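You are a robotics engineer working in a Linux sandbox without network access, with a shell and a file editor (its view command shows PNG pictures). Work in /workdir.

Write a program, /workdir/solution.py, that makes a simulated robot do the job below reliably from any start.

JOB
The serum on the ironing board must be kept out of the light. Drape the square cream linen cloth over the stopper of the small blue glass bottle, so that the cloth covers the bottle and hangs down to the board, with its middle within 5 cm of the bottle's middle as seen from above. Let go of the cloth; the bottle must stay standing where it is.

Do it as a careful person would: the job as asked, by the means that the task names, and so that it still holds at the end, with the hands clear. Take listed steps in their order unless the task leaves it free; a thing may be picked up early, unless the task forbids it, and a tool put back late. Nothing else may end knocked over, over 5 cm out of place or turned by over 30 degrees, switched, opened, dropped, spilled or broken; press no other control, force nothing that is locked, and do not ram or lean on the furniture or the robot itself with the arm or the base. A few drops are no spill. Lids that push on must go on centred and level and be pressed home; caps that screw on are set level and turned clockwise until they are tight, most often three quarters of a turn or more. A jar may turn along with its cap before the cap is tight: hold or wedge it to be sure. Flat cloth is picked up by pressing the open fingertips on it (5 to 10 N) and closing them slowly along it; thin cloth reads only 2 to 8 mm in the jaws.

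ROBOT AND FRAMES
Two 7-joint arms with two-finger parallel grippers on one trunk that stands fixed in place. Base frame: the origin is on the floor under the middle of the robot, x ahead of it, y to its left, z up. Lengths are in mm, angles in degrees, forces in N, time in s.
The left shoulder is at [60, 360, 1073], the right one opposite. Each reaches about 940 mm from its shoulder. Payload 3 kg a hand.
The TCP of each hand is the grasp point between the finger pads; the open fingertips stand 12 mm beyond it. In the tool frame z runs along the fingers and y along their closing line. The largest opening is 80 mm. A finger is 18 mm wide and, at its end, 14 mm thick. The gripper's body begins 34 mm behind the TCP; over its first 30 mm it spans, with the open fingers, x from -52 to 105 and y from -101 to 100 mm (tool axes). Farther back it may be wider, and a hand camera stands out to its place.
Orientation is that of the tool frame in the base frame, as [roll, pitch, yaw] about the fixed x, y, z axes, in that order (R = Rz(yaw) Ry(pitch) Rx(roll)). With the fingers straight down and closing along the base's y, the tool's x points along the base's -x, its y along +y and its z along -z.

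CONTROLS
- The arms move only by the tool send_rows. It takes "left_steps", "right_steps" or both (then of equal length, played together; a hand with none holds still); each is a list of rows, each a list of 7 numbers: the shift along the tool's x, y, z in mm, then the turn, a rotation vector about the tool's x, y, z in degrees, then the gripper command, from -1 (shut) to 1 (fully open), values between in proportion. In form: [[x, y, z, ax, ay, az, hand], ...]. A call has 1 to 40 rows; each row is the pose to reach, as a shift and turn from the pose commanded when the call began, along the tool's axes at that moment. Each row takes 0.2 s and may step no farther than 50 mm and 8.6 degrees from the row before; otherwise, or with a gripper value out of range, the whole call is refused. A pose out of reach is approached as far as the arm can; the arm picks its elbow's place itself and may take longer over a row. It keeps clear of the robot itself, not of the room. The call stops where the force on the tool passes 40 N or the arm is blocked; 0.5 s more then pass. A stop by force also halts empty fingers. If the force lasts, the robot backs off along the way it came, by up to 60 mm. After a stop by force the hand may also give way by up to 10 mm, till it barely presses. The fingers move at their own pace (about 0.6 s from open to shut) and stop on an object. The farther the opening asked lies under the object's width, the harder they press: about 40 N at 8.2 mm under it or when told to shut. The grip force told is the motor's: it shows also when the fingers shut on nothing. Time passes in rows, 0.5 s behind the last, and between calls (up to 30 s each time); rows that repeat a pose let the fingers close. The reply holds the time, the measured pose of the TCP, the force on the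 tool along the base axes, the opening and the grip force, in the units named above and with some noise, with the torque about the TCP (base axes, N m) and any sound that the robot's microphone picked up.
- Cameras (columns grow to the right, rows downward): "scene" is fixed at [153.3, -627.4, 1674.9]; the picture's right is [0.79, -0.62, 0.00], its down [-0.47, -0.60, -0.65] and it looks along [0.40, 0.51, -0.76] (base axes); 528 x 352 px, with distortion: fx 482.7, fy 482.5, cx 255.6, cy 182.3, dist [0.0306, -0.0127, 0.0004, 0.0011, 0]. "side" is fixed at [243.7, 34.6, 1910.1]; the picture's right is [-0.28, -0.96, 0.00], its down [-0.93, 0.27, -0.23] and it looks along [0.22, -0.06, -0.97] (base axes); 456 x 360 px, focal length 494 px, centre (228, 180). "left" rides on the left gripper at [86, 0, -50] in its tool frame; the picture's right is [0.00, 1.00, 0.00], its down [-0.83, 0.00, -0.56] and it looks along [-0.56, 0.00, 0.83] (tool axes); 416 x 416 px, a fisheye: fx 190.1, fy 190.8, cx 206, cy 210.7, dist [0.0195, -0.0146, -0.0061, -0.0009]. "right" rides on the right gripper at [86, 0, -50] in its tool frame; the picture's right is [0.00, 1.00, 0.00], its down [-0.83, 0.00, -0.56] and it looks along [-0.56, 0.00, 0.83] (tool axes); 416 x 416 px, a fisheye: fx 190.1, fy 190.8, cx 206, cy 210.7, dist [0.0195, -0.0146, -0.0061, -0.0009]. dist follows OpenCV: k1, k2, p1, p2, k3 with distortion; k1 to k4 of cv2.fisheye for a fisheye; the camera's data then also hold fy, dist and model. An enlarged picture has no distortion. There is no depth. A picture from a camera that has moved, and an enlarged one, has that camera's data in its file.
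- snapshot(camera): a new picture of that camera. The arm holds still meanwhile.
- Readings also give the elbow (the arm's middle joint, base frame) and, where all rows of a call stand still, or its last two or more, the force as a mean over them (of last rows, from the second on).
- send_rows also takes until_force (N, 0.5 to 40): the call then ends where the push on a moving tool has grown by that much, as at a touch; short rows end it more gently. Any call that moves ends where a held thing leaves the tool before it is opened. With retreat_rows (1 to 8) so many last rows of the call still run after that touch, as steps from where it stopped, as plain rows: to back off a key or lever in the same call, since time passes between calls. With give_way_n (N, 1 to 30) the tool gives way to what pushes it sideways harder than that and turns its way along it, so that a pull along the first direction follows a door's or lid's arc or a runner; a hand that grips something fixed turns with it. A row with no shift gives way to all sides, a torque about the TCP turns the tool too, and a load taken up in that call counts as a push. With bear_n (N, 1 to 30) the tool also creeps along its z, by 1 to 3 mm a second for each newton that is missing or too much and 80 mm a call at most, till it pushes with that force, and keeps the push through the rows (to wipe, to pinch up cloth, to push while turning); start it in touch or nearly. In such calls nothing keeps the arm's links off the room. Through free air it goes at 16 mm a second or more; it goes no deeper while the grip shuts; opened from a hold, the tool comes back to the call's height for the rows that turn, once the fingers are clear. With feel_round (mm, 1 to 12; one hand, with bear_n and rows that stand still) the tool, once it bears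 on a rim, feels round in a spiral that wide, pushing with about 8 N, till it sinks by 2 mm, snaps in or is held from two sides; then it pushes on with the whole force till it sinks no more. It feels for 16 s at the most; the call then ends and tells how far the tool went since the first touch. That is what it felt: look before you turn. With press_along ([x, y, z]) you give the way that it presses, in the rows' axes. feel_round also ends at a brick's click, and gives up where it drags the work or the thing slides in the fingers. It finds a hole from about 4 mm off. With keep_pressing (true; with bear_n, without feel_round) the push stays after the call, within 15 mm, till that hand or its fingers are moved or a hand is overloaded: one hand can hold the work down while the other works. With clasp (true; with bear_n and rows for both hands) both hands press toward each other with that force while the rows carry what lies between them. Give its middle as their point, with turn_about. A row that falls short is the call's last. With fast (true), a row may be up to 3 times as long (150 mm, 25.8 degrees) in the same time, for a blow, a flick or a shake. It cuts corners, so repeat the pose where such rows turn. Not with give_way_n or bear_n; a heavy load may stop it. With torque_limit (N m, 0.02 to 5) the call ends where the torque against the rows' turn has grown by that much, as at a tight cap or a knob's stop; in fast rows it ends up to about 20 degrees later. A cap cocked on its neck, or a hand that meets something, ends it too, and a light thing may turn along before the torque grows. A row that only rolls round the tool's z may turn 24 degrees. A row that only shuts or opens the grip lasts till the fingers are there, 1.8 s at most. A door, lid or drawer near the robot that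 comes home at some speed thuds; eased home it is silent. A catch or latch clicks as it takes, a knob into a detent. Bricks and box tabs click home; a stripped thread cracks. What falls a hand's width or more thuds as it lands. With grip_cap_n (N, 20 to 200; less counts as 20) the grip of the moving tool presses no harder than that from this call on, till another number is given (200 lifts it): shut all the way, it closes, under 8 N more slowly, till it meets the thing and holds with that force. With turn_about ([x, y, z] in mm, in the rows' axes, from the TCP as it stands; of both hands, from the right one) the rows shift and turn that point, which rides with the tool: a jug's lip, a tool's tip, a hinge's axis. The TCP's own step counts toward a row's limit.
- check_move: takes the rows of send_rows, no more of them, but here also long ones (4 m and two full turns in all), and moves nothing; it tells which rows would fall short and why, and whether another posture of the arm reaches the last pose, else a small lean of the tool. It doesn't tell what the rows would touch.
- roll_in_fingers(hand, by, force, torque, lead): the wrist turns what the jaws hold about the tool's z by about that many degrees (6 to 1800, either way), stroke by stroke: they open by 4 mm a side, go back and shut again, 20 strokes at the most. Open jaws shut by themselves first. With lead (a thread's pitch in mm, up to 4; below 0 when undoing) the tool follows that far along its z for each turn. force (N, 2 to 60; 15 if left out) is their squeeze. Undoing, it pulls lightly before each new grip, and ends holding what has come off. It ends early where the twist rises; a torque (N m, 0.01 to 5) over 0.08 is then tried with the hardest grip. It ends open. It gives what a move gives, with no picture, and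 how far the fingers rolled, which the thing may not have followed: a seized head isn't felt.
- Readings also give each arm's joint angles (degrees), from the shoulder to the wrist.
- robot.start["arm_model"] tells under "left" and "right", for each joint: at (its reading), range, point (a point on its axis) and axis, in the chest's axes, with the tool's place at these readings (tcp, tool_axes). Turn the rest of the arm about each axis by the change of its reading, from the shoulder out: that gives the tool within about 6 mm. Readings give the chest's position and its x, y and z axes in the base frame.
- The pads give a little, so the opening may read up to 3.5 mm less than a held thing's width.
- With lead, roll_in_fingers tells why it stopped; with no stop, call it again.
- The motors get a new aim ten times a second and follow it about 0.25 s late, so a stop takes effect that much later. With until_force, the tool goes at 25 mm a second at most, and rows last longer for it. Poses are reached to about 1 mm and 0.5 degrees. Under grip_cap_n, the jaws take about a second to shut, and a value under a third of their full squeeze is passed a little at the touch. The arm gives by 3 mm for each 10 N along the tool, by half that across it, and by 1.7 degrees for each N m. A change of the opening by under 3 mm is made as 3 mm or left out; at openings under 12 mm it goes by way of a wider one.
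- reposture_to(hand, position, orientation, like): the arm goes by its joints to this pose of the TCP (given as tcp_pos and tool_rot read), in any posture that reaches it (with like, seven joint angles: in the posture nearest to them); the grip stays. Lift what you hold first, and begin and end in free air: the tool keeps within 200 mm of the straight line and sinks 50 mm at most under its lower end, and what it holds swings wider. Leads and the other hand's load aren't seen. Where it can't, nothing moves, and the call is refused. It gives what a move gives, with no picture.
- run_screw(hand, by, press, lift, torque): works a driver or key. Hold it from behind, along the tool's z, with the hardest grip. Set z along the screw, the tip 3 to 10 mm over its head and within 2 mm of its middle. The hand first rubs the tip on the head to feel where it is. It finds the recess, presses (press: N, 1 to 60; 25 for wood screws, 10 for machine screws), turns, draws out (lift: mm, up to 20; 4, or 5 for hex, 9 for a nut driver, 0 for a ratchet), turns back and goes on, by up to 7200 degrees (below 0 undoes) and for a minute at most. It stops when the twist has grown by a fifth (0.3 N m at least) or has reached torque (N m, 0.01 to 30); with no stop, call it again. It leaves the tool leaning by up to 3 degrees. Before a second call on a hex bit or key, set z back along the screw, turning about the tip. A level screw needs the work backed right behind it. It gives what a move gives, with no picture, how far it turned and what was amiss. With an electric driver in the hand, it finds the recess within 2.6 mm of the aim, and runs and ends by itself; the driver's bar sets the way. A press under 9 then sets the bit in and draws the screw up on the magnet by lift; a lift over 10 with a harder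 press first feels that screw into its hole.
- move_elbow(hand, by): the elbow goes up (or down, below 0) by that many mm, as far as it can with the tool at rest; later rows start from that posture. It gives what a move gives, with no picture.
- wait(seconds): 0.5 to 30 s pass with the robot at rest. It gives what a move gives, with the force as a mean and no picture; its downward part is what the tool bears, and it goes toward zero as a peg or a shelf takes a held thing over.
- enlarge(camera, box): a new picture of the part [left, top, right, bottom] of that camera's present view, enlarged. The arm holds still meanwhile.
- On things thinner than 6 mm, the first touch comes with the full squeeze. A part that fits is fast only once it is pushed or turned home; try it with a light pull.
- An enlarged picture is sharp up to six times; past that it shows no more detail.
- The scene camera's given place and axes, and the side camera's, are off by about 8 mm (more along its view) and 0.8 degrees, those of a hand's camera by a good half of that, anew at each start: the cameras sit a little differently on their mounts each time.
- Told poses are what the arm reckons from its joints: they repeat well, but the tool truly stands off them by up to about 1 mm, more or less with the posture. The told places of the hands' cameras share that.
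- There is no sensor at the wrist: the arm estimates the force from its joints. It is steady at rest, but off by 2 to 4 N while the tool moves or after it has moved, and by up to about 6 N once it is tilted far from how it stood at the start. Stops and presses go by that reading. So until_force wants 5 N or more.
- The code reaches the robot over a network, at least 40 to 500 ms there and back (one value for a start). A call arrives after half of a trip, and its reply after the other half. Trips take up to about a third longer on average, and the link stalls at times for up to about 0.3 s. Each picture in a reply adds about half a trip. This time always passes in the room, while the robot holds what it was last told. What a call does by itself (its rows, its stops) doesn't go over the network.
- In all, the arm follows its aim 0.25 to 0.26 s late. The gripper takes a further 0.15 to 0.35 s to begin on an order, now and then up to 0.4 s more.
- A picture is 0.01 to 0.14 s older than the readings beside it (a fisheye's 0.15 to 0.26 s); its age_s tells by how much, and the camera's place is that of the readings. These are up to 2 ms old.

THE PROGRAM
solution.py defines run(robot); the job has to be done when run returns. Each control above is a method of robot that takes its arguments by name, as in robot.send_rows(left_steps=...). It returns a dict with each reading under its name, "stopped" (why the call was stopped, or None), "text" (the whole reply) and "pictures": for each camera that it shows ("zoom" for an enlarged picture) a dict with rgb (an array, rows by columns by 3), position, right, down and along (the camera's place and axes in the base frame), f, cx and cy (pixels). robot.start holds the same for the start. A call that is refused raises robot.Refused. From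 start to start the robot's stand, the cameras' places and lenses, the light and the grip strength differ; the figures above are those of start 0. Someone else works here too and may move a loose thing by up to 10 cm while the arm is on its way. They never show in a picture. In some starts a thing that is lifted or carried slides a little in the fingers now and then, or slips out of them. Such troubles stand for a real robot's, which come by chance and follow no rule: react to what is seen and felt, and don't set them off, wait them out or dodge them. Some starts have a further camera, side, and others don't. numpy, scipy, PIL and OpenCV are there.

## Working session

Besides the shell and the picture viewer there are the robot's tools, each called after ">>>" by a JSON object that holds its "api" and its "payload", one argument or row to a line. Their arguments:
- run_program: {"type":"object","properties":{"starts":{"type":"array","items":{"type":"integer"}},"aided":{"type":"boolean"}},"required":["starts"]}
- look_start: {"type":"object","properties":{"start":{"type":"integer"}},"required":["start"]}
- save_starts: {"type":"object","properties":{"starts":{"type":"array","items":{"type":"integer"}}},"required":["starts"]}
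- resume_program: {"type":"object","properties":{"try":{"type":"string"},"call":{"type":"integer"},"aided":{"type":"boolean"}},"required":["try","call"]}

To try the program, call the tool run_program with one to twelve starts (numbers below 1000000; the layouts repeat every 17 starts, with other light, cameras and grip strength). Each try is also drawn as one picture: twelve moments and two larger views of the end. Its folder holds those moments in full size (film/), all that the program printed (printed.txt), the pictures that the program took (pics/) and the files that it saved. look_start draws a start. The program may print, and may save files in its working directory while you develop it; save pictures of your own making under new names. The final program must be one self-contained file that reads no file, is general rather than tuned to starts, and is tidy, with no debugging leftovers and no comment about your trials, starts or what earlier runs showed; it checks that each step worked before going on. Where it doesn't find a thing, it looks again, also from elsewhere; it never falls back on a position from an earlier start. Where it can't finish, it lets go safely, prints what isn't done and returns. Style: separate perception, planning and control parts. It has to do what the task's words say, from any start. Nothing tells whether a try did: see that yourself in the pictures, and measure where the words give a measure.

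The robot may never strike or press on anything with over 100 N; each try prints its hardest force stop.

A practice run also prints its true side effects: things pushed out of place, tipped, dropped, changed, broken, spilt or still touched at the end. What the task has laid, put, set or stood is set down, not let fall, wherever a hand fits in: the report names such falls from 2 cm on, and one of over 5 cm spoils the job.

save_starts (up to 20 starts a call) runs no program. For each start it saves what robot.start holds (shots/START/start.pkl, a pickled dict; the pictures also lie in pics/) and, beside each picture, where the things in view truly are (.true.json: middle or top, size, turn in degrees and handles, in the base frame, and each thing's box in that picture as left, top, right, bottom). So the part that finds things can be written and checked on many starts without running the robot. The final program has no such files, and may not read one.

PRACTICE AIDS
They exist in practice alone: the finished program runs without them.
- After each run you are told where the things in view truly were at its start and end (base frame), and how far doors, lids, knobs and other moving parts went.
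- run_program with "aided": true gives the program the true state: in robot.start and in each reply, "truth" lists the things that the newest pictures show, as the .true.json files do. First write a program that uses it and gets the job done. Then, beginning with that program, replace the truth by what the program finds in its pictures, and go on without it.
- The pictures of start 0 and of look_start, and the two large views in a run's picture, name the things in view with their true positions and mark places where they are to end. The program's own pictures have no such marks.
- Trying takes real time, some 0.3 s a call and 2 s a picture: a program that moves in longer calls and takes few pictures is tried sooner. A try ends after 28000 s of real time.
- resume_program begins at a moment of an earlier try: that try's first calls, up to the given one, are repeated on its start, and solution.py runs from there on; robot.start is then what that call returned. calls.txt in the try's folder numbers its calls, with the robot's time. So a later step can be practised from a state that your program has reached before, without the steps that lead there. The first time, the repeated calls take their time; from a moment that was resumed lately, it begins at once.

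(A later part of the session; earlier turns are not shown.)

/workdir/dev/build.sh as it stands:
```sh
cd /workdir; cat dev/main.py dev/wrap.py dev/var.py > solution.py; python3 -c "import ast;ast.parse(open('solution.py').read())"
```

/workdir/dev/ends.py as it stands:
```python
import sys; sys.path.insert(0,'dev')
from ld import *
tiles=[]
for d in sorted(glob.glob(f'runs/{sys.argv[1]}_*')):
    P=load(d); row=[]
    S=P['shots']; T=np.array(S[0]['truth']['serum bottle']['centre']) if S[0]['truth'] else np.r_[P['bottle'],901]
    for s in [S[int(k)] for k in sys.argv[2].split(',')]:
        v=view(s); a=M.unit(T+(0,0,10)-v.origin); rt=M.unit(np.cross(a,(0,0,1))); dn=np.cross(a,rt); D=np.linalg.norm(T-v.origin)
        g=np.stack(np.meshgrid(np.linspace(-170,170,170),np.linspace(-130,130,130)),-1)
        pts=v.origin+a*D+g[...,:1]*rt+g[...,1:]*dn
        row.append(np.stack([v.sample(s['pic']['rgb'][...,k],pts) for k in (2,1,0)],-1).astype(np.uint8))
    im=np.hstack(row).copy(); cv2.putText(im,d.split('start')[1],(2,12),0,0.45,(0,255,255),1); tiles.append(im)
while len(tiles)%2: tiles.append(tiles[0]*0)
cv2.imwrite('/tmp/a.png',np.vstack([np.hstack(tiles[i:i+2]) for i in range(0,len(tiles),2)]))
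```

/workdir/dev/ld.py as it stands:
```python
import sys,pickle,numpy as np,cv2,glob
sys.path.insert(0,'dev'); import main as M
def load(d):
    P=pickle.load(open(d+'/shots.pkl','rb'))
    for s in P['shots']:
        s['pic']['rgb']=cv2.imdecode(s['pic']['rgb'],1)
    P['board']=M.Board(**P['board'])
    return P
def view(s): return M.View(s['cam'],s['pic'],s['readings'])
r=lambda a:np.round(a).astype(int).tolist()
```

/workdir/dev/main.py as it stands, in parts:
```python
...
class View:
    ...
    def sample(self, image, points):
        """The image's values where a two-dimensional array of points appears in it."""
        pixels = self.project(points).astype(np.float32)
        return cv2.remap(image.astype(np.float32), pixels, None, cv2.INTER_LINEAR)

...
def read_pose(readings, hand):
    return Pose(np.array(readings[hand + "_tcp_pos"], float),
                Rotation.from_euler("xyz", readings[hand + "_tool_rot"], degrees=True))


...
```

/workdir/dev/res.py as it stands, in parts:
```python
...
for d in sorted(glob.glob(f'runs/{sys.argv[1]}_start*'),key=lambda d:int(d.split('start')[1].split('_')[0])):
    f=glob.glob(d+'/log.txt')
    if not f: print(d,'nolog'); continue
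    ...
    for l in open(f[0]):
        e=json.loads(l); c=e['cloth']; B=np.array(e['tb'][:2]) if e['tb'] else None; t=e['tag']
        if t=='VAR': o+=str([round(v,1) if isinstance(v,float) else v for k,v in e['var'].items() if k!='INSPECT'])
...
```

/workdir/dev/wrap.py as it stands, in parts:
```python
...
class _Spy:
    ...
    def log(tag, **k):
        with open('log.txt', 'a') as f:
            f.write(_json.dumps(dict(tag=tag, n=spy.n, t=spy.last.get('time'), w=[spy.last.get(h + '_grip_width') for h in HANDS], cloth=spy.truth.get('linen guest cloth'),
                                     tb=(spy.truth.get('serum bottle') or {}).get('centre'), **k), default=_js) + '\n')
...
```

```bash
cd /workdir && python3 dev/res.py 012; python3 dev/ends.py 012 -4,-3,-2,-1
```

```text
150 [3,0.9]
   #13 R z1 a1.00  h[29,-134] d(-146 s165) d(-39 s160) d(5 s157) SLIP {} <TA: the cloth slipped out of the fingers. t47> CHK pk70.0 s[14,11] m[-7,-19] TRUE[-2,-20] top94 op0.58 w258 tr[14,-119]
   #39 R z1 a0.54 ['a part of the bottle is uncovered'] h[-5,-122]
   #51 R z1 a0.73  h[2,-158] d(-167 s124) d(-80 s120) d(-34 s115) be[-6,8] laid z65 CHK pk64.0 s[] m[-7,27] TRUE[-3,20] top81 op0.47 w132 tr[-5,-112] <Done t125> blue[0,0]
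151 [0,0.4]
   #13 R z1 a1.00  h[36,-142] SLIP {} <TA: the left hand fell short of its goal. t42>
   #25 R z1 a0.83  h[24,-169] d(-171 s66) d(-138 s68) d(-86 s65) be[-2,1] laid z100 CHK pk82.0 s[27] m[-4,6] TRUE[3,4] top95 op0.37 w202 tr[15,-74]
   #54 R z1 a0.33 ['a part of the bottle is uncovered'] h[-22,-63]
   #66 R z1 a0.49  h[49,-209] d(-215 s44) d(-160 s36) d(-118 s30) be[-2,1] laid z100 CHK pk78.0 s[13] m[-4,1] TRUE[-4,-4] top79 op0.29 w102 tr[36,-84]
   #95 R z1 a0.29 ['a part of the bottle is uncovered'] h[-8,-92]
   #107 R z1 a0.44  h[-1,-229] d(-229 s13) d(-192 s16) d(-137 s10) be[-3,1] laid z100 CHK pk74.0 s[17] m[10,11] TRUE[12,8] top79 op0.21 w17 tr[40,-66]
   #136 R z1 a0.21 ['a part of the bottle is uncovered'] <TA: there is no room to draw the cloth back. t253> CHK pk76.0 s[16,7] m[10,11] TRUE[12,8] top79 op0.21 w17 tr[40,-66]
   #144 R z1 a0.21 ['a part of the bottle is uncovered'] <TA: there is no room to draw the cloth back. t264> CHK pk78.0 s[16,7] m[9,11] TRUE[12,8] top79 op0.21 w17 tr[40,-66] <Not done: a part of the bottle is uncovered. t275> blue[193,0]
152 [2,0.6]
   #13 R z1 a1.00  h[36,-144] d(-147 s141) d(-63 s136) SLIP {} <TA: the left hand fell short of its goal. t41> CHK pk74.0 s[41,27,19] m[7,-63] TRUE[10,-53] top85 op0.69 w277 tr[35,-162]
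   #36 R z1 a0.62 ['a part of the bottle is uncovered',"the cloth's middle is 64 mm from the bottle's"] h[11,-168]
   #48 R z1 a0.85  h[16,-184] d(-183 s85) d(-118 s77) d(-78 s77) be[-1,-1] laid z100 CHK pk64.0 s[] m[10,22] TRUE[10,16] top77 op0.53 w198 tr[44,-86] <Done t116> blue[0,0]
153 [1,0.6]
   #13 R z1 a1.00  h[34,-141] d(-145 s127) SLIP {} <TA: the left hand fell short of its goal. t40>
   #28 R z1 a0.70  h[22,-222]
   #38 R z1 a0.88  h[0,-184] d(-182 s103) d(-101 s96) d(-57 s100) be[-2,-1] laid z66 CHK pk64.0 s[] m[-12,13] TRUE[-2,10] top76 op0.52 w182 tr[-10,-108] <Done t101> blue[0,0]
154 [2,0.4]
   #13 R z1 a1.00  h[34,-136] d(-144 s164) d(-40 s159) SLIP {} <TA: the left hand fell short of its goal. t40>
   #31 R z1 a0.49  h[-1,-165]
   #43 R z1 a0.54  h[8,-184] d(-188 s99) d(-104 s95) d(-59 s92) be[-3,4] laid z100 CHK pk70.0 s[] m[-4,10] TRUE[-10,19] top76 op0.38 w211 tr[-18,-48] <Done t110> blue[0,0]
155 [2,0.4]
   #13 R z1 a1.01  h[42,-138] d(-147 s146) d(-58 s139) SLIP {} <TA: the left hand fell short of its goal. t40>
   #32 R z1 a0.69  h[17,-171]
   #44 R z1 a0.90  h[18,-139] d(-143 s125) d(-79 s121) d(-33 s122) be[2,4] laid z65 CHK pk80.0 s[] m[-23,2] TRUE[-17,11] top82 op0.49 w147 tr[-13,-116] <Done t108> blue[0,0]
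156 [3,0.4]
   #13 R z1 a1.00  h[42,-139] d(-144 s137) d(-67 s130) d(-24 s131) SLIP {} <TA: the left hand fell short of its goal. t43> CHK pk72.0 s[31,7] m[8,-36] TRUE[9,-39] top92 op0.71 w279 tr[21,-155]
   #39 R z1 a0.63 ['a part of the bottle is uncovered'] h[14,-132]
   #51 R z1 a0.91  h[7,-184] d(-183 s104) d(-100 s102) d(-52 s100) be[3,0] laid z65 CHK pk54.0 s[] m[-1,7] TRUE[1,11] top76 op0.46 w145 tr[-4,-111] <Done t121> blue[0,0]
157 [1,0.5]
   #14 R z1 a1.00  h[36,-141] d(-146 s138) SLIP {} <TA: the left hand fell short of its goal. t49>
   #29 R z1 a0.77  h[23,-229]
   #39 R z1 a0.83  h[5,-95] d(-120 s107) d(-46 s107) be[-1,0] laid z66 CHK pk74.0 s[] m[-12,13] TRUE[-11,10] top77 op0.36 w113 tr[6,-100] <Done t122> blue[0,0]
158 [3,0.8]
   #13 R z2 a1.00  h[38,-141] d(-147 s146) d(-58 s143) d(-10 s142) SLIP {} <TA: the left hand fell short of its goal. t41> CHK pk60.0 s[27] m[-4,-15] TRUE[0,-21] top89 op0.66 w273 tr[32,-122]
   #39 R z2 a0.61 ['a part of the bottle is uncovered'] h[2,-129]
   #51 R z2 a0.81  h[13,-178] d(-178 s103) d(-101 s100) d(-53 s100) be[-1,0] laid z64 CHK pk70.0 s[] m[12,19] TRUE[5,15] top78 op0.49 w161 tr[56,-96] <Done t114> blue[0,0]
159 [2,0.7]
   #13 R z0 a1.00  h[36,-141] d(-146 s154) d(-50 s149) SLIP {} <TA: the left hand fell short of its goal. t37> CHK pk72.0 s[38,17] m[7,-49] TRUE[6,-53] top85 op0.61 w271 tr[24,-147]
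   #36 R z0 a0.55 ['a part of the bottle is uncovered',"the cloth's middle is 49 mm from the bottle's"] h[14,-155]
   #48 R z0 a0.78  h[-17,-198] d(-198 s63) d(-141 s70) d(-83 s70) be[0,2] laid z100 CHK pk76.0 s[7] m[13,29] TRUE[15,13] top76 op0.44 w148 tr[50,-88]
   #77 R z0 a0.39 ['a part of the bottle is uncovered'] h[-7,-68]
   #89 R z0 a0.66  h[-34,-214] d(-207 s30) d(-174 s53) d(-100 s102) d(-53 s92) be[0,2] laid z101 CHK pk50.0 s[38,29,27,18,4] m[10,28] TRUE[15,22] top64 op0.29 w69 tr[77,-65]
   #121 R z0 a0.24 ['a part of the bottle is uncovered'] <TA: there is no room to draw the cloth back. t183> CHK pk44.0 s[39,28,27,19] m[10,28] TRUE[15,22] top64 op0.29 w69 tr[77,-65]
   #129 R z0 a0.24 ['a part of the bottle is uncovered'] h[-67,42] <TA: there is no room to carry the cloth. t205> CHK pk40.0 s[40,30,29,22] m[16,24] TRUE[16,22] top63 op0.25 w70 tr[76,-64]
   #146 R z0 a0.19 ['a part of the bottle is uncovered','the cloth does not rest on the stopper'] <TA: there is no room to draw the cloth back. t218> CHK pk40.0 s[39,30,29,22] m[17,24] TRUE[16,22] top63 op0.25 w70 tr[76,-64] <Not done: a part of the bottle is uncovered; the cloth does not rest o t228> blue[61,141]
```

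View /tmp/a.png

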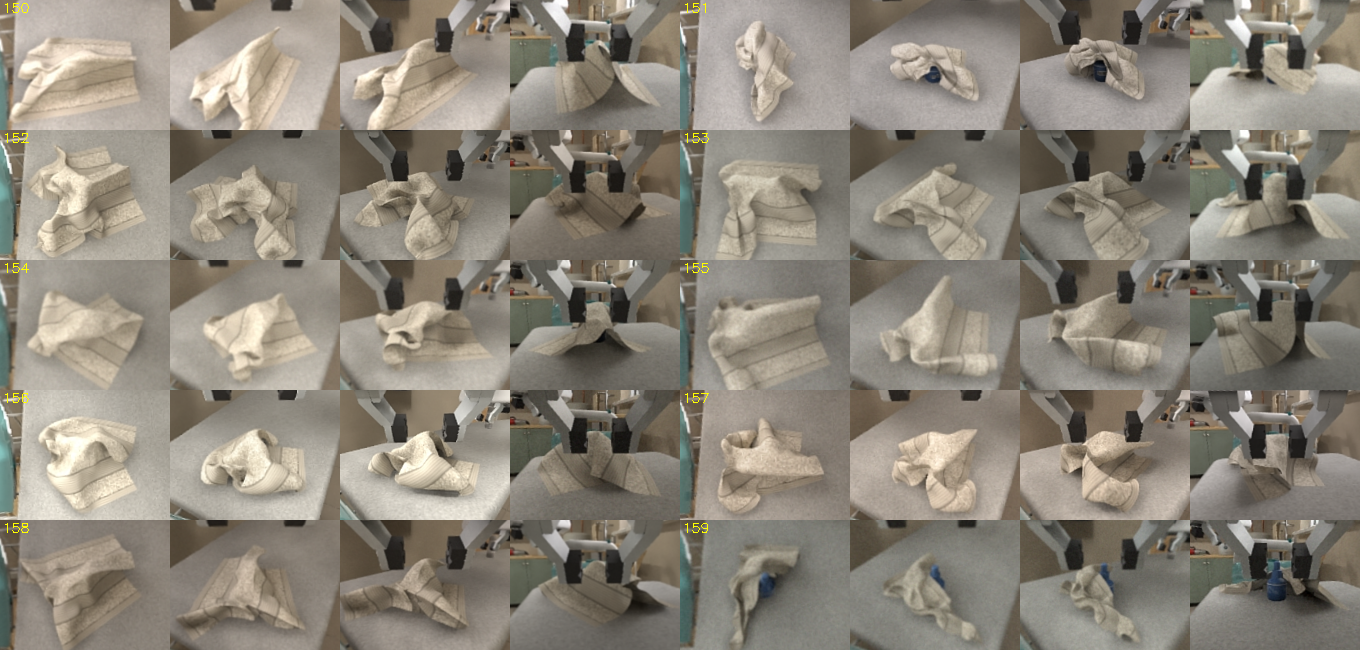

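```bash
cd /workdir/dev && cp var.py var_slip.py && cat > var.py <<'EOF'
def _variant(rng, spy):
    return dict(INSPECT=True)
EOF
sed -i "s/B=np.array(e\['tb'\]\[:2\]) if e\['tb'\] else None/B=np.array(e['tb'][:2]) if e['tb'] else np.zeros(2)/" res.py && sh build.sh; ls ../runs/012_start150; cat ../runs/012_start150/printed.txt
```

```text
calls.txt
film
film.png
log.txt
pics
printed.txt
shots.pkl
solution.py
```

>>> {"api": "run_program", "payload": {
  "starts": [200,201,202,203,204,205,206,207,208,209,210,211],
  "aided": false
}}

```text
start 200: the program ran to its end; ended at 60 s after 43 calls; force stops 0; side effects: none; picture: runs/013_start200/film.png
truly, at the start (base frame, mm): linen guest cloth middle [530.0, -137.0, 880.0], its own corners [[670.0, -277.0, 880.0], [670.0, 3.0, 880.0], [390.0, 3.0, 880.0], [390.0, -277.0, 880.0]], 100% lying open; ironing board top top [530.0, -137.0, 879.0], turned -90.0 degrees; serum cap middle [490.0, 100.0, 938.0], turned 90.0 degrees; serum bottle middle [490.0, 100.0, 901.0], turned 90.0 degrees; iron heat dial middle [515.0, 309.0, 939.0], turned to 0.0 degrees (shut 0.0, open 270.0); iron middle [530.0, 309.0, 936.0], turned -180.0 degrees; deodorant cap middle [560.0, -430.0, 969.0], turned 90.0 degrees; deodorant stick middle [560.0, -430.0, 919.0], turned 90.0 degrees; ironing board middle [530.0, -249.0, 439.0], turned -90.0 degrees; blouse on a hanger middle [560.0, -116.0, 1545.0], turned 91.0 degrees; t-shirt on a hanger middle [623.0, -107.0, 1496.0], turned 89.0 degrees; shirt on a hanger middle [771.0, -100.0, 1465.0], turned 88.0 degrees
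truly, at the end (base frame, mm): linen guest cloth middle [483.0, 99.0, 902.0], its own corners [[595.0, -12.0, 880.0], [464.0, 110.0, 917.0], [426.0, 201.0, 880.0], [406.0, -33.0, 880.0]], 54% lying open; ironing board top top [530.0, -137.0, 879.0], turned -90.0 degrees; serum cap middle [490.0, 100.0, 938.0], turned 90.0 degrees; iron heat dial middle [515.0, 309.0, 939.0], turned to 0.0 degrees (shut 0.0, open 270.0); serum bottle middle [490.0, 100.0, 901.0], turned 90.0 degrees; iron middle [530.0, 309.0, 936.0], turned -180.0 degrees; ironing board middle [530.0, -249.0, 439.0], turned -90.0 degrees; deodorant cap middle [560.0, -430.0, 969.0], turned 90.0 degrees; deodorant stick middle [560.0, -430.0, 919.0], turned 90.0 degrees
truly, parts that move: iron heat dial turns from 0 (shut) to 270 (open) degrees: 0 at the start, 0 to 0 on the way, 0 at the end

start 201: the program ran to its end; ended at 58 s after 43 calls; force stops 0; side effects: none; picture: runs/013_start201/film.png
truly, at the start (base frame, mm): linen guest cloth middle [580.0, -137.0, 880.0], its own corners [[720.0, -277.0, 880.0], [720.0, 3.0, 880.0], [440.0, 3.0, 880.0], [440.0, -277.0, 880.0]], 100% lying open; ironing board top top [580.0, -137.0, 879.0], turned -90.0 degrees; serum cap middle [540.0, 100.0, 938.0], turned 90.0 degrees; serum bottle middle [540.0, 100.0, 901.0], turned 90.0 degrees; iron heat dial middle [565.0, 309.0, 939.0], turned to 0.0 degrees (shut 0.0, open 270.0); iron middle [580.0, 309.0, 936.0], turned -180.0 degrees; deodorant cap middle [610.0, -430.0, 969.0], turned 90.0 degrees; ironing board middle [580.0, -249.0, 439.0], turned -90.0 degrees; deodorant stick middle [610.0, -430.0, 919.0], turned 90.0 degrees
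truly, at the end (base frame, mm): linen guest cloth middle [538.0, 105.0, 906.0], its own corners [[659.0, -10.0, 880.0], [562.0, 225.0, 881.0], [442.0, 201.0, 880.0], [462.0, -36.0, 880.0]], 63% lying open; ironing board top top [580.0, -137.0, 879.0], turned -90.0 degrees; serum cap middle [540.0, 100.0, 938.0], turned 90.0 degrees; iron heat dial middle [565.0, 309.0, 939.0], turned to 0.0 degrees (shut 0.0, open 270.0); serum bottle middle [540.0, 100.0, 901.0], turned 90.0 degrees; iron middle [580.0, 309.0, 936.0], turned -180.0 degrees; ironing board middle [580.0, -249.0, 439.0], turned -90.0 degrees; deodorant cap middle [610.0, -430.0, 969.0], turned 90.0 degrees; deodorant stick middle [610.0, -430.0, 919.0], turned 90.0 degrees
truly, parts that move: iron heat dial turns from 0 (shut) to 270 (open) degrees: 0 at the start, 0 to 0 on the way, 0 at the end

start 202: the program ran to its end; ended at 72 s after 43 calls; force stops 0; side effects: none; picture: runs/013_start202/film.png
truly, at the start (base frame, mm): linen guest cloth middle [530.0, -137.0, 880.0], its own corners [[670.0, -277.0, 880.0], [670.0, 3.0, 880.0], [390.0, 3.0, 880.0], [390.0, -277.0, 880.0]], 100% lying open; ironing board top top [530.0, -137.0, 879.0], turned -90.0 degrees; serum cap middle [490.0, 100.0, 938.0], turned 90.0 degrees; serum bottle middle [490.0, 100.0, 901.0], turned 90.0 degrees; iron heat dial middle [515.0, 309.0, 939.0], turned to 0.0 degrees (shut 0.0, open 270.0); iron middle [530.0, 309.0, 936.0], turned -180.0 degrees; deodorant cap middle [560.0, -430.0, 969.0], turned 90.0 degrees; ironing board middle [530.0, -249.0, 439.0], turned -90.0 degrees; deodorant stick middle [560.0, -430.0, 919.0], turned 90.0 degrees
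truly, at the end (base frame, mm): linen guest cloth middle [490.0, 101.0, 901.0], its own corners [[606.0, -10.0, 880.0], [539.0, 118.0, 880.0], [461.0, 190.0, 880.0], [407.0, -32.0, 880.0]], 58% lying open; ironing board top top [530.0, -137.0, 879.0], turned -90.0 degrees; serum cap middle [490.0, 100.0, 938.0], turned 90.0 degrees; iron heat dial middle [515.0, 309.0, 939.0], turned to 0.0 degrees (shut 0.0, open 270.0); serum bottle middle [490.0, 100.0, 901.0], turned 90.0 degrees; iron middle [530.0, 309.0, 936.0], turned -180.0 degrees; ironing board middle [530.0, -249.0, 439.0], turned -90.0 degrees; deodorant cap middle [560.0, -430.0, 969.0], turned 90.0 degrees; deodorant stick middle [560.0, -430.0, 919.0], turned 90.0 degrees
truly, parts that move: iron heat dial turns from 0 (shut) to 270 (open) degrees: 0 at the start, 0 to 0 on the way, 0 at the end

start 203: the program ran to its end; ended at 65 s after 44 calls; force stops 0; side effects: none; picture: runs/013_start203/film.png
truly, at the start (base frame, mm): linen guest cloth middle [580.0, -138.0, 880.0], its own corners [[720.0, -277.0, 880.0], [720.0, 2.0, 880.0], [440.0, 3.0, 880.0], [440.0, -277.0, 880.0]], 100% lying open; ironing board top top [580.0, -137.0, 879.0], turned -90.0 degrees; serum cap middle [540.0, 100.0, 938.0], turned 90.0 degrees; serum bottle middle [540.0, 100.0, 901.0], turned 90.0 degrees; iron heat dial middle [565.0, 309.0, 939.0], turned to 0.0 degrees (shut 0.0, open 270.0); iron middle [580.0, 309.0, 936.0], turned -180.0 degrees; deodorant cap middle [610.0, -430.0, 969.0], turned 90.0 degrees; ironing board middle [580.0, -250.0, 439.0], turned -90.0 degrees; deodorant stick middle [610.0, -430.0, 919.0], turned 90.0 degrees
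truly, at the end (base frame, mm): linen guest cloth middle [541.0, 106.0, 903.0], its own corners [[663.0, -6.0, 880.0], [562.0, 230.0, 880.0], [488.0, 171.0, 883.0], [470.0, -35.0, 880.0]], 62% lying open; ironing board top top [580.0, -137.0, 879.0], turned -90.0 degrees; serum cap middle [540.0, 100.0, 938.0], turned 90.0 degrees; serum bottle middle [540.0, 100.0, 901.0], turned 90.0 degrees; iron heat dial middle [565.0, 309.0, 939.0], turned to 0.0 degrees (shut 0.0, open 270.0); iron middle [580.0, 309.0, 936.0], turned -180.0 degrees; ironing board middle [580.0, -250.0, 439.0], turned -90.0 degrees; deodorant cap middle [610.0, -430.0, 969.0], turned 90.0 degrees; deodorant stick middle [610.0, -430.0, 919.0], turned 90.0 degrees
truly, parts that move: iron heat dial turns from 0 (shut) to 270 (open) degrees: 0 at the start, 0 to 0 on the way, 0 at the end

start 204: the program ran to its end; ended at 74 s after 43 calls; force stops 0; side effects: none; picture: runs/013_start204/film.png
truly, at the start (base frame, mm): linen guest cloth middle [530.0, -87.0, 880.0], its own corners [[670.0, -227.0, 880.0], [670.0, 53.0, 880.0], [390.0, 53.0, 880.0], [390.0, -227.0, 880.0]], 100% lying open; ironing board top top [530.0, -87.0, 879.0], turned -90.0 degrees; iron heat dial middle [515.0, 359.0, 939.0], turned to 0.0 degrees (shut 0.0, open 270.0); serum cap middle [490.0, 150.0, 938.0], turned 90.0 degrees; iron middle [530.0, 359.0, 936.0], turned -180.0 degrees; serum bottle middle [490.0, 150.0, 901.0], turned 90.0 degrees; deodorant cap middle [560.0, -380.0, 969.0], turned 90.0 degrees; deodorant stick middle [560.0, -380.0, 919.0], turned 90.0 degrees; ironing board middle [530.0, -199.0, 439.0], turned -90.0 degrees; iron plug middle [937.0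, 359.0, 920.0], turned -90.0 degrees; blouse on a hanger middle [560.0, -66.0, 1545.0], turned 91.0 degrees; t-shirt on a hanger middle [623.0, -57.0, 1496.0], turned 89.0 degrees
truly, at the end (base frame, mm): linen guest cloth middle [492.0, 151.0, 906.0], its own corners [[625.0, 47.0, 880.0], [517.0, 275.0, 880.0], [381.0, 220.0, 880.0], [411.0, 16.0, 880.0]], 60% lying open; ironing board top top [530.0, -87.0, 879.0], turned -90.0 degrees; serum cap middle [490.0, 150.0, 938.0], turned 90.0 degrees; iron heat dial middle [515.0, 359.0, 939.0], turned to 0.0 degrees (shut 0.0, open 270.0); serum bottle middle [490.0, 150.0, 901.0], turned 90.0 degrees; iron middle [530.0, 359.0, 936.0], turned -180.0 degrees; ironing board middle [530.0, -199.0, 439.0], turned -90.0 degrees; deodorant cap middle [560.0, -380.0, 969.0], turned 90.0 degrees; deodorant stick middle [560.0, -380.0, 919.0], turned 90.0 degrees
truly, parts that move: iron heat dial turns from 0 (shut) to 270 (open) degrees: 0 at the start, 0 to 0 on the way, 0 at the end

start 205: the program ran to its end; ended at 61 s after 43 calls; force stops 0; side effects: none; picture: runs/013_start205/film.png
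truly, at the start (base frame, mm): linen guest cloth middle [530.0, -138.0, 880.0], its own corners [[670.0, -277.0, 880.0], [670.0, 2.0, 880.0], [390.0, 3.0, 880.0], [390.0, -277.0, 880.0]], 100% lying open; ironing board top top [530.0, -137.0, 879.0], turned -90.0 degrees; iron heat dial middle [515.0, 309.0, 939.0], turned to 0.0 degrees (shut 0.0, open 270.0); iron middle [530.0, 309.0, 936.0], turned -180.0 degrees; deodorant cap middle [560.0, -430.0, 969.0], turned 90.0 degrees; serum cap middle [490.0, 100.0, 938.0], turned 90.0 degrees; serum bottle middle [490.0, 100.0, 901.0], turned 90.0 degrees; deodorant stick middle [560.0, -430.0, 919.0], turned 90.0 degrees; ironing board middle [530.0, -250.0, 439.0], turned -90.0 degrees; iron plug middle [938.0, 309.0, 920.0], turned -90.0 degrees
truly, at the end (base frame, mm): linen guest cloth middle [487.0, 109.0, 905.0], its own corners [[611.0, -4.0, 880.0], [501.0, 234.0, 880.0], [362.0, 203.0, 880.0], [403.0, -32.0, 881.0]], 62% lying open; ironing board top top [530.0, -137.0, 879.0], turned -90.0 degrees; serum cap middle [490.0, 100.0, 938.0], turned 90.0 degrees; iron heat dial middle [515.0, 309.0, 939.0], turned to 0.0 degrees (shut 0.0, open 270.0); serum bottle middle [490.0, 100.0, 901.0], turned 90.0 degrees; iron middle [530.0, 309.0, 936.0], turned -180.0 degrees; ironing board middle [530.0, -250.0, 439.0], turned -90.0 degrees; deodorant cap middle [560.0, -430.0, 969.0], turned 90.0 degrees; deodorant stick middle [560.0, -430.0, 919.0], turned 90.0 degrees
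truly, parts that move: iron heat dial turns from 0 (shut) to 270 (open) degrees: 0 at the start, 0 to 0 on the way, 0 at the end

start 206: the program ran to its end; ended at 58 s after 43 calls; force stops 0; side effects: none; picture: runs/013_start206/film.png
truly, at the start (base frame, mm): linen guest cloth middle [580.0, -137.0, 880.0], its own corners [[720.0, -277.0, 880.0], [720.0, 3.0, 880.0], [440.0, 3.0, 880.0], [440.0, -277.0, 880.0]], 100% lying open; ironing board top top [580.0, -137.0, 879.0], turned -90.0 degrees; serum cap middle [540.0, 100.0, 938.0], turned 90.0 degrees; serum bottle middle [540.0, 100.0, 901.0], turned 90.0 degrees; iron heat dial middle [565.0, 309.0, 939.0], turned to 0.0 degrees (shut 0.0, open 270.0); deodorant cap middle [610.0, -430.0, 969.0], turned 90.0 degrees; iron middle [580.0, 309.0, 936.0], turned -180.0 degrees; ironing board middle [580.0, -249.0, 439.0], turned -90.0 degrees; deodorant stick middle [610.0, -430.0, 919.0], turned 90.0 degrees
truly, at the end (base frame, mm): linen guest cloth middle [538.0, 104.0, 904.0], its own corners [[657.0, 0.0, 880.0], [569.0, 246.0, 880.0], [415.0, 134.0, 880.0], [463.0, -39.0, 881.0]], 62% lying open; ironing board top top [580.0, -137.0, 879.0], turned -90.0 degrees; serum cap middle [540.0, 100.0, 938.0], turned 90.0 degrees; iron heat dial middle [565.0, 309.0, 939.0], turned to 0.0 degrees (shut 0.0, open 270.0); serum bottle middle [540.0, 100.0, 901.0], turned 90.0 degrees; iron middle [580.0, 309.0, 936.0], turned -180.0 degrees; ironing board middle [580.0, -249.0, 439.0], turned -90.0 degrees; deodorant cap middle [610.0, -430.0, 969.0], turned 90.0 degrees; deodorant stick middle [610.0, -430.0, 919.0], turned 90.0 degrees
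truly, parts that move: iron heat dial turns from 0 (shut) to 270 (open) degrees: 0 at the start, 0 to 0 on the way, 0 at the end

start 207: the program ran to its end; ended at 67 s after 43 calls; force stops 0; side effects: none; picture: runs/013_start207/film.png
truly, at the start (base frame, mm): linen guest cloth middle [530.0, -87.0, 880.0], its own corners [[670.0, -227.0, 880.0], [670.0, 53.0, 880.0], [390.0, 53.0, 880.0], [390.0, -227.0, 880.0]], 100% lying open; ironing board top top [530.0, -87.0, 879.0], turned -90.0 degrees; iron heat dial middle [515.0, 359.0, 939.0], turned to 0.0 degrees (shut 0.0, open 270.0); serum cap middle [490.0, 150.0, 938.0], turned 90.0 degrees; deodorant cap middle [560.0, -380.0, 969.0], turned 90.0 degrees; iron middle [530.0, 359.0, 936.0], turned -180.0 degrees; serum bottle middle [490.0, 150.0, 901.0], turned 90.0 degrees; deodorant stick middle [560.0, -380.0, 919.0], turned 90.0 degrees; ironing board middle [530.0, -199.0, 439.0], turned -90.0 degrees; iron plug middle [937.0, 359.0, 920.0], turned -90.0 degrees
truly, at the end (base frame, mm): linen guest cloth middle [484.0, 149.0, 903.0], its own corners [[584.0, 27.0, 880.0], [512.0, 207.0, 882.0], [383.0, 270.0, 880.0], [408.0, 17.0, 880.0]], 58% lying open; ironing board top top [530.0, -87.0, 879.0], turned -90.0 degrees; serum cap middle [490.0, 150.0, 938.0], turned 90.0 degrees; serum bottle middle [490.0, 150.0, 901.0], turned 90.0 degrees; iron heat dial middle [515.0, 359.0, 939.0], turned to 0.0 degrees (shut 0.0, open 270.0); iron middle [530.0, 359.0, 936.0], turned -180.0 degrees; ironing board middle [530.0, -199.0, 439.0], turned -90.0 degrees; deodorant cap middle [560.0, -380.0, 969.0], turned 90.0 degrees; deodorant stick middle [560.0, -380.0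, 919.0], turned 90.0 degrees
truly, parts that move: iron heat dial turns from 0 (shut) to 270 (open) degrees: 0 at the start, 0 to 0 on the way, 0 at the end

start 208: the program ran to its end; ended at 70 s after 43 calls; force stops 0; side effects: none; picture: runs/013_start208/film.png
truly, at the start (base frame, mm): linen guest cloth middle [530.0, -137.0, 880.0], its own corners [[670.0, -277.0, 880.0], [670.0, 3.0, 880.0], [390.0, 3.0, 880.0], [390.0, -277.0, 880.0]], 100% lying open; ironing board top top [530.0, -137.0, 879.0], turned -90.0 degrees; iron heat dial middle [515.0, 309.0, 939.0], turned to 0.0 degrees (shut 0.0, open 270.0); iron middle [530.0, 309.0, 936.0], turned -180.0 degrees; deodorant cap middle [560.0, -430.0, 969.0], turned 90.0 degrees; serum cap middle [490.0, 100.0, 938.0], turned 90.0 degrees; ironing board middle [530.0, -249.0, 439.0], turned -90.0 degrees; deodorant stick middle [560.0, -430.0, 919.0], turned 90.0 degrees; serum bottle middle [490.0, 100.0, 901.0], turned 90.0 degrees; iron plug middle [937.0, 309.0, 920.0], turned -90.0 degrees
truly, at the end (base frame, mm): linen guest cloth middle [487.0, 99.0, 903.0], its own corners [[602.0, -21.0, 880.0], [508.0, 164.0, 882.0], [409.0, 227.0, 880.0], [396.0, -25.0, 880.0]], 58% lying open; ironing board top top [530.0, -137.0, 879.0], turned -90.0 degrees; serum cap middle [490.0, 100.0, 938.0], turned 90.0 degrees; iron heat dial middle [515.0, 309.0, 939.0], turned to 0.0 degrees (shut 0.0, open 270.0); serum bottle middle [490.0, 100.0, 901.0], turned 90.0 degrees; iron middle [530.0, 309.0, 936.0], turned -180.0 degrees; ironing board middle [530.0, -249.0, 439.0], turned -90.0 degrees; deodorant cap middle [560.0, -430.0, 969.0], turned 90.0 degrees;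 deodorant stick middle [560.0, -430.0, 919.0], turned 90.0 degrees
truly, parts that move: iron heat dial turns from 0 (shut) to 270 (open) degrees: 0 at the start, 0 to 0 on the way, 0 at the end

start 209: the program ran to its end; ended at 83 s after 43 calls; force stops 0; side effects: none; picture: runs/013_start209/film.png
truly, at the start (base frame, mm): linen guest cloth middle [580.0, -138.0, 880.0], its own corners [[720.0, -277.0, 880.0], [720.0, 2.0, 880.0], [440.0, 3.0, 880.0], [440.0, -277.0, 880.0]], 100% lying open; ironing board top top [580.0, -137.0, 879.0], turned -90.0 degrees; iron heat dial middle [565.0, 309.0, 939.0], turned to 0.0 degrees (shut 0.0, open 270.0); serum cap middle [540.0, 100.0, 938.0], turned 90.0 degrees; serum bottle middle [540.0, 100.0, 901.0], turned 90.0 degrees; deodorant cap middle [610.0, -430.0, 969.0], turned 90.0 degrees; iron middle [580.0, 309.0, 936.0], turned -180.0 degrees; ironing board middle [580.0, -250.0, 439.0], turned -90.0 degrees; deodorant stick middle [610.0, -430.0, 919.0], turned 90.0 degrees
truly, at the end (base frame, mm): linen guest cloth middle [538.0, 104.0, 904.0], its own corners [[653.0, -6.0, 880.0], [548.0, 202.0, 880.0], [451.0, 176.0, 880.0], [463.0, -40.0, 880.0]], 62% lying open; ironing board top top [580.0, -137.0, 879.0], turned -90.0 degrees; serum cap middle [540.0, 100.0, 938.0], turned 90.0 degrees; serum bottle middle [540.0, 100.0, 901.0], turned 90.0 degrees; iron heat dial middle [565.0, 309.0, 939.0], turned to 0.0 degrees (shut 0.0, open 270.0); iron middle [580.0, 309.0, 936.0], turned -180.0 degrees; ironing board middle [580.0, -250.0, 439.0], turned -90.0 degrees; deodorant cap middle [610.0, -430.0, 969.0], turned 90.0 degrees; deodorant stick middle [610.0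, -430.0, 919.0], turned 90.0 degrees
truly, parts that move: iron heat dial turns from 0 (shut) to 270 (open) degrees: 0 at the start, 0 to 0 on the way, 0 at the end

start 210: the program ran to its end; ended at 64 s after 43 calls; force stops 0; side effects: none; picture: runs/013_start210/film.png
truly, at the start (base frame, mm): linen guest cloth middle [530.0, -88.0, 880.0], its own corners [[670.0, -227.0, 880.0], [670.0, 52.0, 880.0], [390.0, 53.0, 880.0], [390.0, -227.0, 880.0]], 100% lying open; ironing board top top [530.0, -87.0, 879.0], turned -90.0 degrees; serum cap middle [490.0, 150.0, 938.0], turned 90.0 degrees; serum bottle middle [490.0, 150.0, 901.0], turned 90.0 degrees; deodorant cap middle [560.0, -380.0, 969.0], turned 90.0 degrees; iron heat dial middle [515.0, 359.0, 939.0], turned to 0.0 degrees (shut 0.0, open 270.0); ironing board middle [530.0, -200.0, 439.0], turned -90.0 degrees; deodorant stick middle [560.0, -380.0, 919.0], turned 90.0 degrees; iron middle [530.0, 359.0, 936.0], turned -180.0 degrees
truly, at the end (base frame, mm): linen guest cloth middle [492.0, 153.0, 904.0], its own corners [[633.0, 55.0, 880.0], [488.0, 257.0, 880.0], [426.0, 256.0, 880.0], [421.0, 17.0, 880.0]], 60% lying open; ironing board top top [530.0, -87.0, 879.0], turned -90.0 degrees; serum cap middle [490.0, 150.0, 938.0], turned 90.0 degrees; iron heat dial middle [515.0, 359.0, 939.0], turned to 0.0 degrees (shut 0.0, open 270.0); serum bottle middle [490.0, 150.0, 901.0], turned 90.0 degrees; iron middle [530.0, 359.0, 936.0], turned -180.0 degrees; ironing board middle [530.0, -200.0, 439.0], turned -90.0 degrees; deodorant cap middle [560.0, -380.0, 969.0], turned 90.0 degrees; deodorant stick middle [560.0, -380.0, 919.0], turned 90.0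 degrees
truly, parts that move: iron heat dial turns from 0 (shut) to 270 (open) degrees: 0 at the start, 0 to 0 on the way, 0 at the end

start 211: the program ran to its end; ended at 64 s after 45 calls; force stops 0; side effects: none; picture: runs/013_start211/film.png
truly, at the start (base frame, mm): linen guest cloth middle [530.0, -137.0, 880.0], its own corners [[670.0, -277.0, 880.0], [670.0, 3.0, 880.0], [390.0, 3.0, 880.0], [390.0, -277.0, 880.0]], 100% lying open; ironing board top top [530.0, -137.0, 879.0], turned -90.0 degrees; iron heat dial middle [515.0, 309.0, 939.0], turned to 0.0 degrees (shut 0.0, open 270.0); serum cap middle [490.0, 100.0, 938.0], turned 90.0 degrees; iron middle [530.0, 309.0, 936.0], turned -180.0 degrees; deodorant cap middle [560.0, -430.0, 969.0], turned 90.0 degrees; ironing board middle [530.0, -249.0, 439.0], turned -90.0 degrees; serum bottle middle [490.0, 100.0, 901.0], turned 90.0 degrees; deodorant stick middle [560.0, -430.0, 919.0], turned 90.0 degrees
truly, at the end (base frame, mm): linen guest cloth middle [491.0, 106.0, 905.0], its own corners [[609.0, -3.0, 880.0], [513.0, 163.0, 880.0], [465.0, 183.0, 880.0], [408.0, -30.0, 880.0]], 59% lying open; ironing board top top [530.0, -137.0, 879.0], turned -90.0 degrees; serum cap middle [490.0, 100.0, 938.0], turned 90.0 degrees; iron heat dial middle [515.0, 309.0, 939.0], turned to 0.0 degrees (shut 0.0, open 270.0); serum bottle middle [490.0, 100.0, 901.0], turned 90.0 degrees; iron middle [530.0, 309.0, 936.0], turned -180.0 degrees; ironing board middle [530.0, -249.0, 439.0], turned -90.0 degrees; deodorant cap middle [560.0, -430.0, 969.0], turned 90.0 degrees; deodorant stick middle [560.0, -430.0, 919.0], turned 90.0 degrees
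truly, parts that move: iron heat dial turns from 0 (shut) to 270 (open) degrees: 0 at the start, 0 to 0 on the way, 0 at the end
```

```bash
cd /workdir && python3 dev/res.py 013; python3 dev/ends.py 013 -4,-3,-2,-1
```

```text
200 []
   #13 R z1 a1.00  h[516,-36] d(-147 s146) d(-58 s141) d(-13 s143) be[480,106] laid z65 CHK pk72.0 s[] m[-13,0] <Done t54> blue[0,0]
201 []
   #13 R z1 a1.00  h[577,-38] d(-145 s151) d(-54 s146) d(-7 s147) be[539,102] laid z65 CHK pk68.0 s[] m[-7,10] <Done t53> blue[0,0]
202 []
   #13 R z1 a1.00  h[529,-36] d(-144 s133) d(-70 s129) d(-26 s128) be[492,103] laid z65 CHK pk74.0 s[] m[-1,4] <Done t66> blue[0,0]
203 []
   #14 R z1 a1.00  h[583,-49] d(-147 s138) d(-67 s137) d(-17 s139) be[545,94] laid z65 CHK pk64.0 s[] m[2,10] <Done t60> blue[0,0]
204 []
   #13 R z1 a1.00  h[524,11] d(-145 s147) d(-57 s142) d(-13 s142) be[488,151] laid z65 CHK pk70.0 s[] m[-1,2] <Done t68> blue[0,0]
205 []
   #13 R z1 a1.00  h[531,-34] d(-145 s156) d(-49 s151) d(-2 s152) be[493,107] laid z65 CHK pk62.0 s[] m[-8,13] <Done t56> blue[0,0]
206 []
   #13 R z1 a0.99  h[574,-42] d(-148 s128) d(-76 s133) d(-20 s136) be[537,100] laid z65 CHK pk78.0 s[] m[1,5] <Done t53> blue[0,0]
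207 []
   #13 R z1 a1.00  h[529,4] d(-148 s133) d(-70 s133) d(-22 s130) be[489,146] laid z65 CHK pk72.0 s[] m[-12,2] <Done t61> blue[0,0]
208 []
   #13 R z1 a1.00  h[519,-41] d(-145 s153) d(-51 s149) d(-6 s147) be[483,100] laid z65 CHK pk64.0 s[] m[-5,-3] <Done t65> blue[0,0]
209 []
   #13 R z1 a1.00  h[582,-46] d(-148 s133) d(-71 s133) d(-21 s135) be[544,96] laid z65 CHK pk72.0 s[] m[-9,10] <Done t76> blue[0,0]
210 []
   #13 R z1 a1.00  h[522,12] d(-145 s146) d(-58 s149) d(-5 s149) be[486,152] laid z65 CHK pk58.0 s[] m[-2,7] <Done t58> blue[0,0]
211 []
   #15 R z1 a1.00  h[528,-36] d(-147 s147) d(-57 s143) d(-10 s145) be[491,105] laid z65 CHK pk74.0 s[] m[0,6] <Done t58> blue[0,0]
```

View /tmp/a.png

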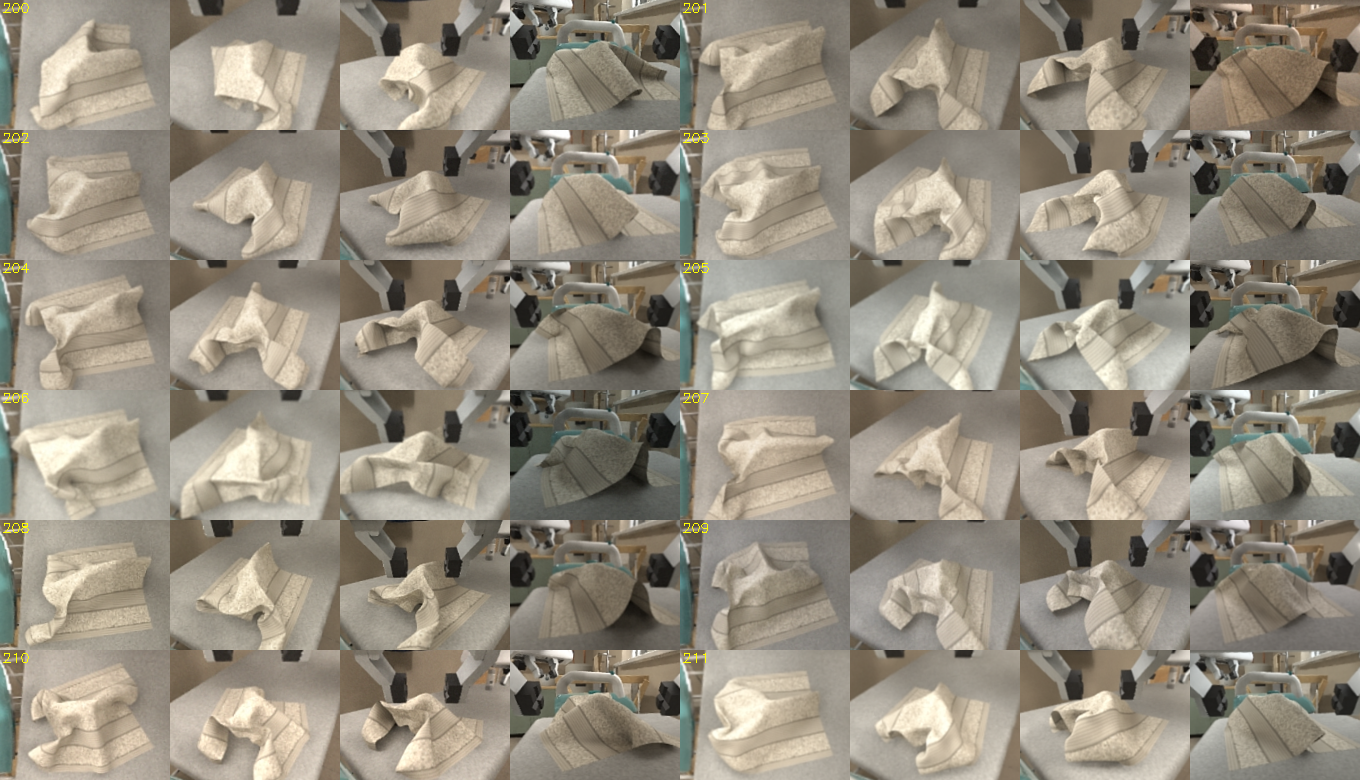

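```bash
cd /workdir && cat > dev/seq.py <<'EOF'
import sys,json; sys.path.insert(0,'dev')
from ld import *
rows=[]
for st in sys.argv[2].split(','):
    d=glob.glob(f'runs/{sys.argv[1]}_start{st}')[0]; P=load(d); b=P['board']; row=[]
    L=[json.loads(l) for l in open(d+'/log.txt')]
    ns=[e['n'] for e in L if e['tag']=='round'][1:]+[10**6]
    for n in ns[:int(sys.argv[3]) if len(sys.argv)>3 else 6]:
        S=[s for s in P['shots'] if s['n']<=n and abs(s['readings'][s['cam']+'_tcp_pos'][2]-b.z-302)<8]
        vs=[[s for s in S if s['cam']==c][-1] for c in ('right','left')]
        x=np.arange(b.near-10,b.far+10,1.7); y=np.arange(P['bottle'][1]-480,P['bottle'][1]+150,1.7)
        g=np.stack(np.meshgrid(x[::-1],y[::-1],indexing='ij'),-1); pts=np.concatenate([g,np.full(g.shape[:2]+(1,),b.z+5)],-1)
        ims=[np.stack([view(s).sample(s['pic']['rgb'][...,k],pts) for k in (2,1,0)],-1) for s in vs]
        ds=[np.linalg.norm(g-view(s).origin[:2],axis=-1) for s in vs]
        im=np.where((ds[0]<ds[1])[...,None],*ims).astype(np.uint8).copy(); im=cv2.resize(im,(370,235))
        cv2.putText(im,f'{st} #{n}',(2,12),0,0.45,(0,255,255),1); row.append(im)
    rows.append(row)
n=max(map(len,rows))
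cv2.imwrite('/tmp/a.png',np.vstack([np.hstack(r+[r[0]*0]*(n-len(r))) for r in rows]))
EOF
python3 dev/seq.py 012 151,159,152,154,157 4
```

```text
(no output)
```

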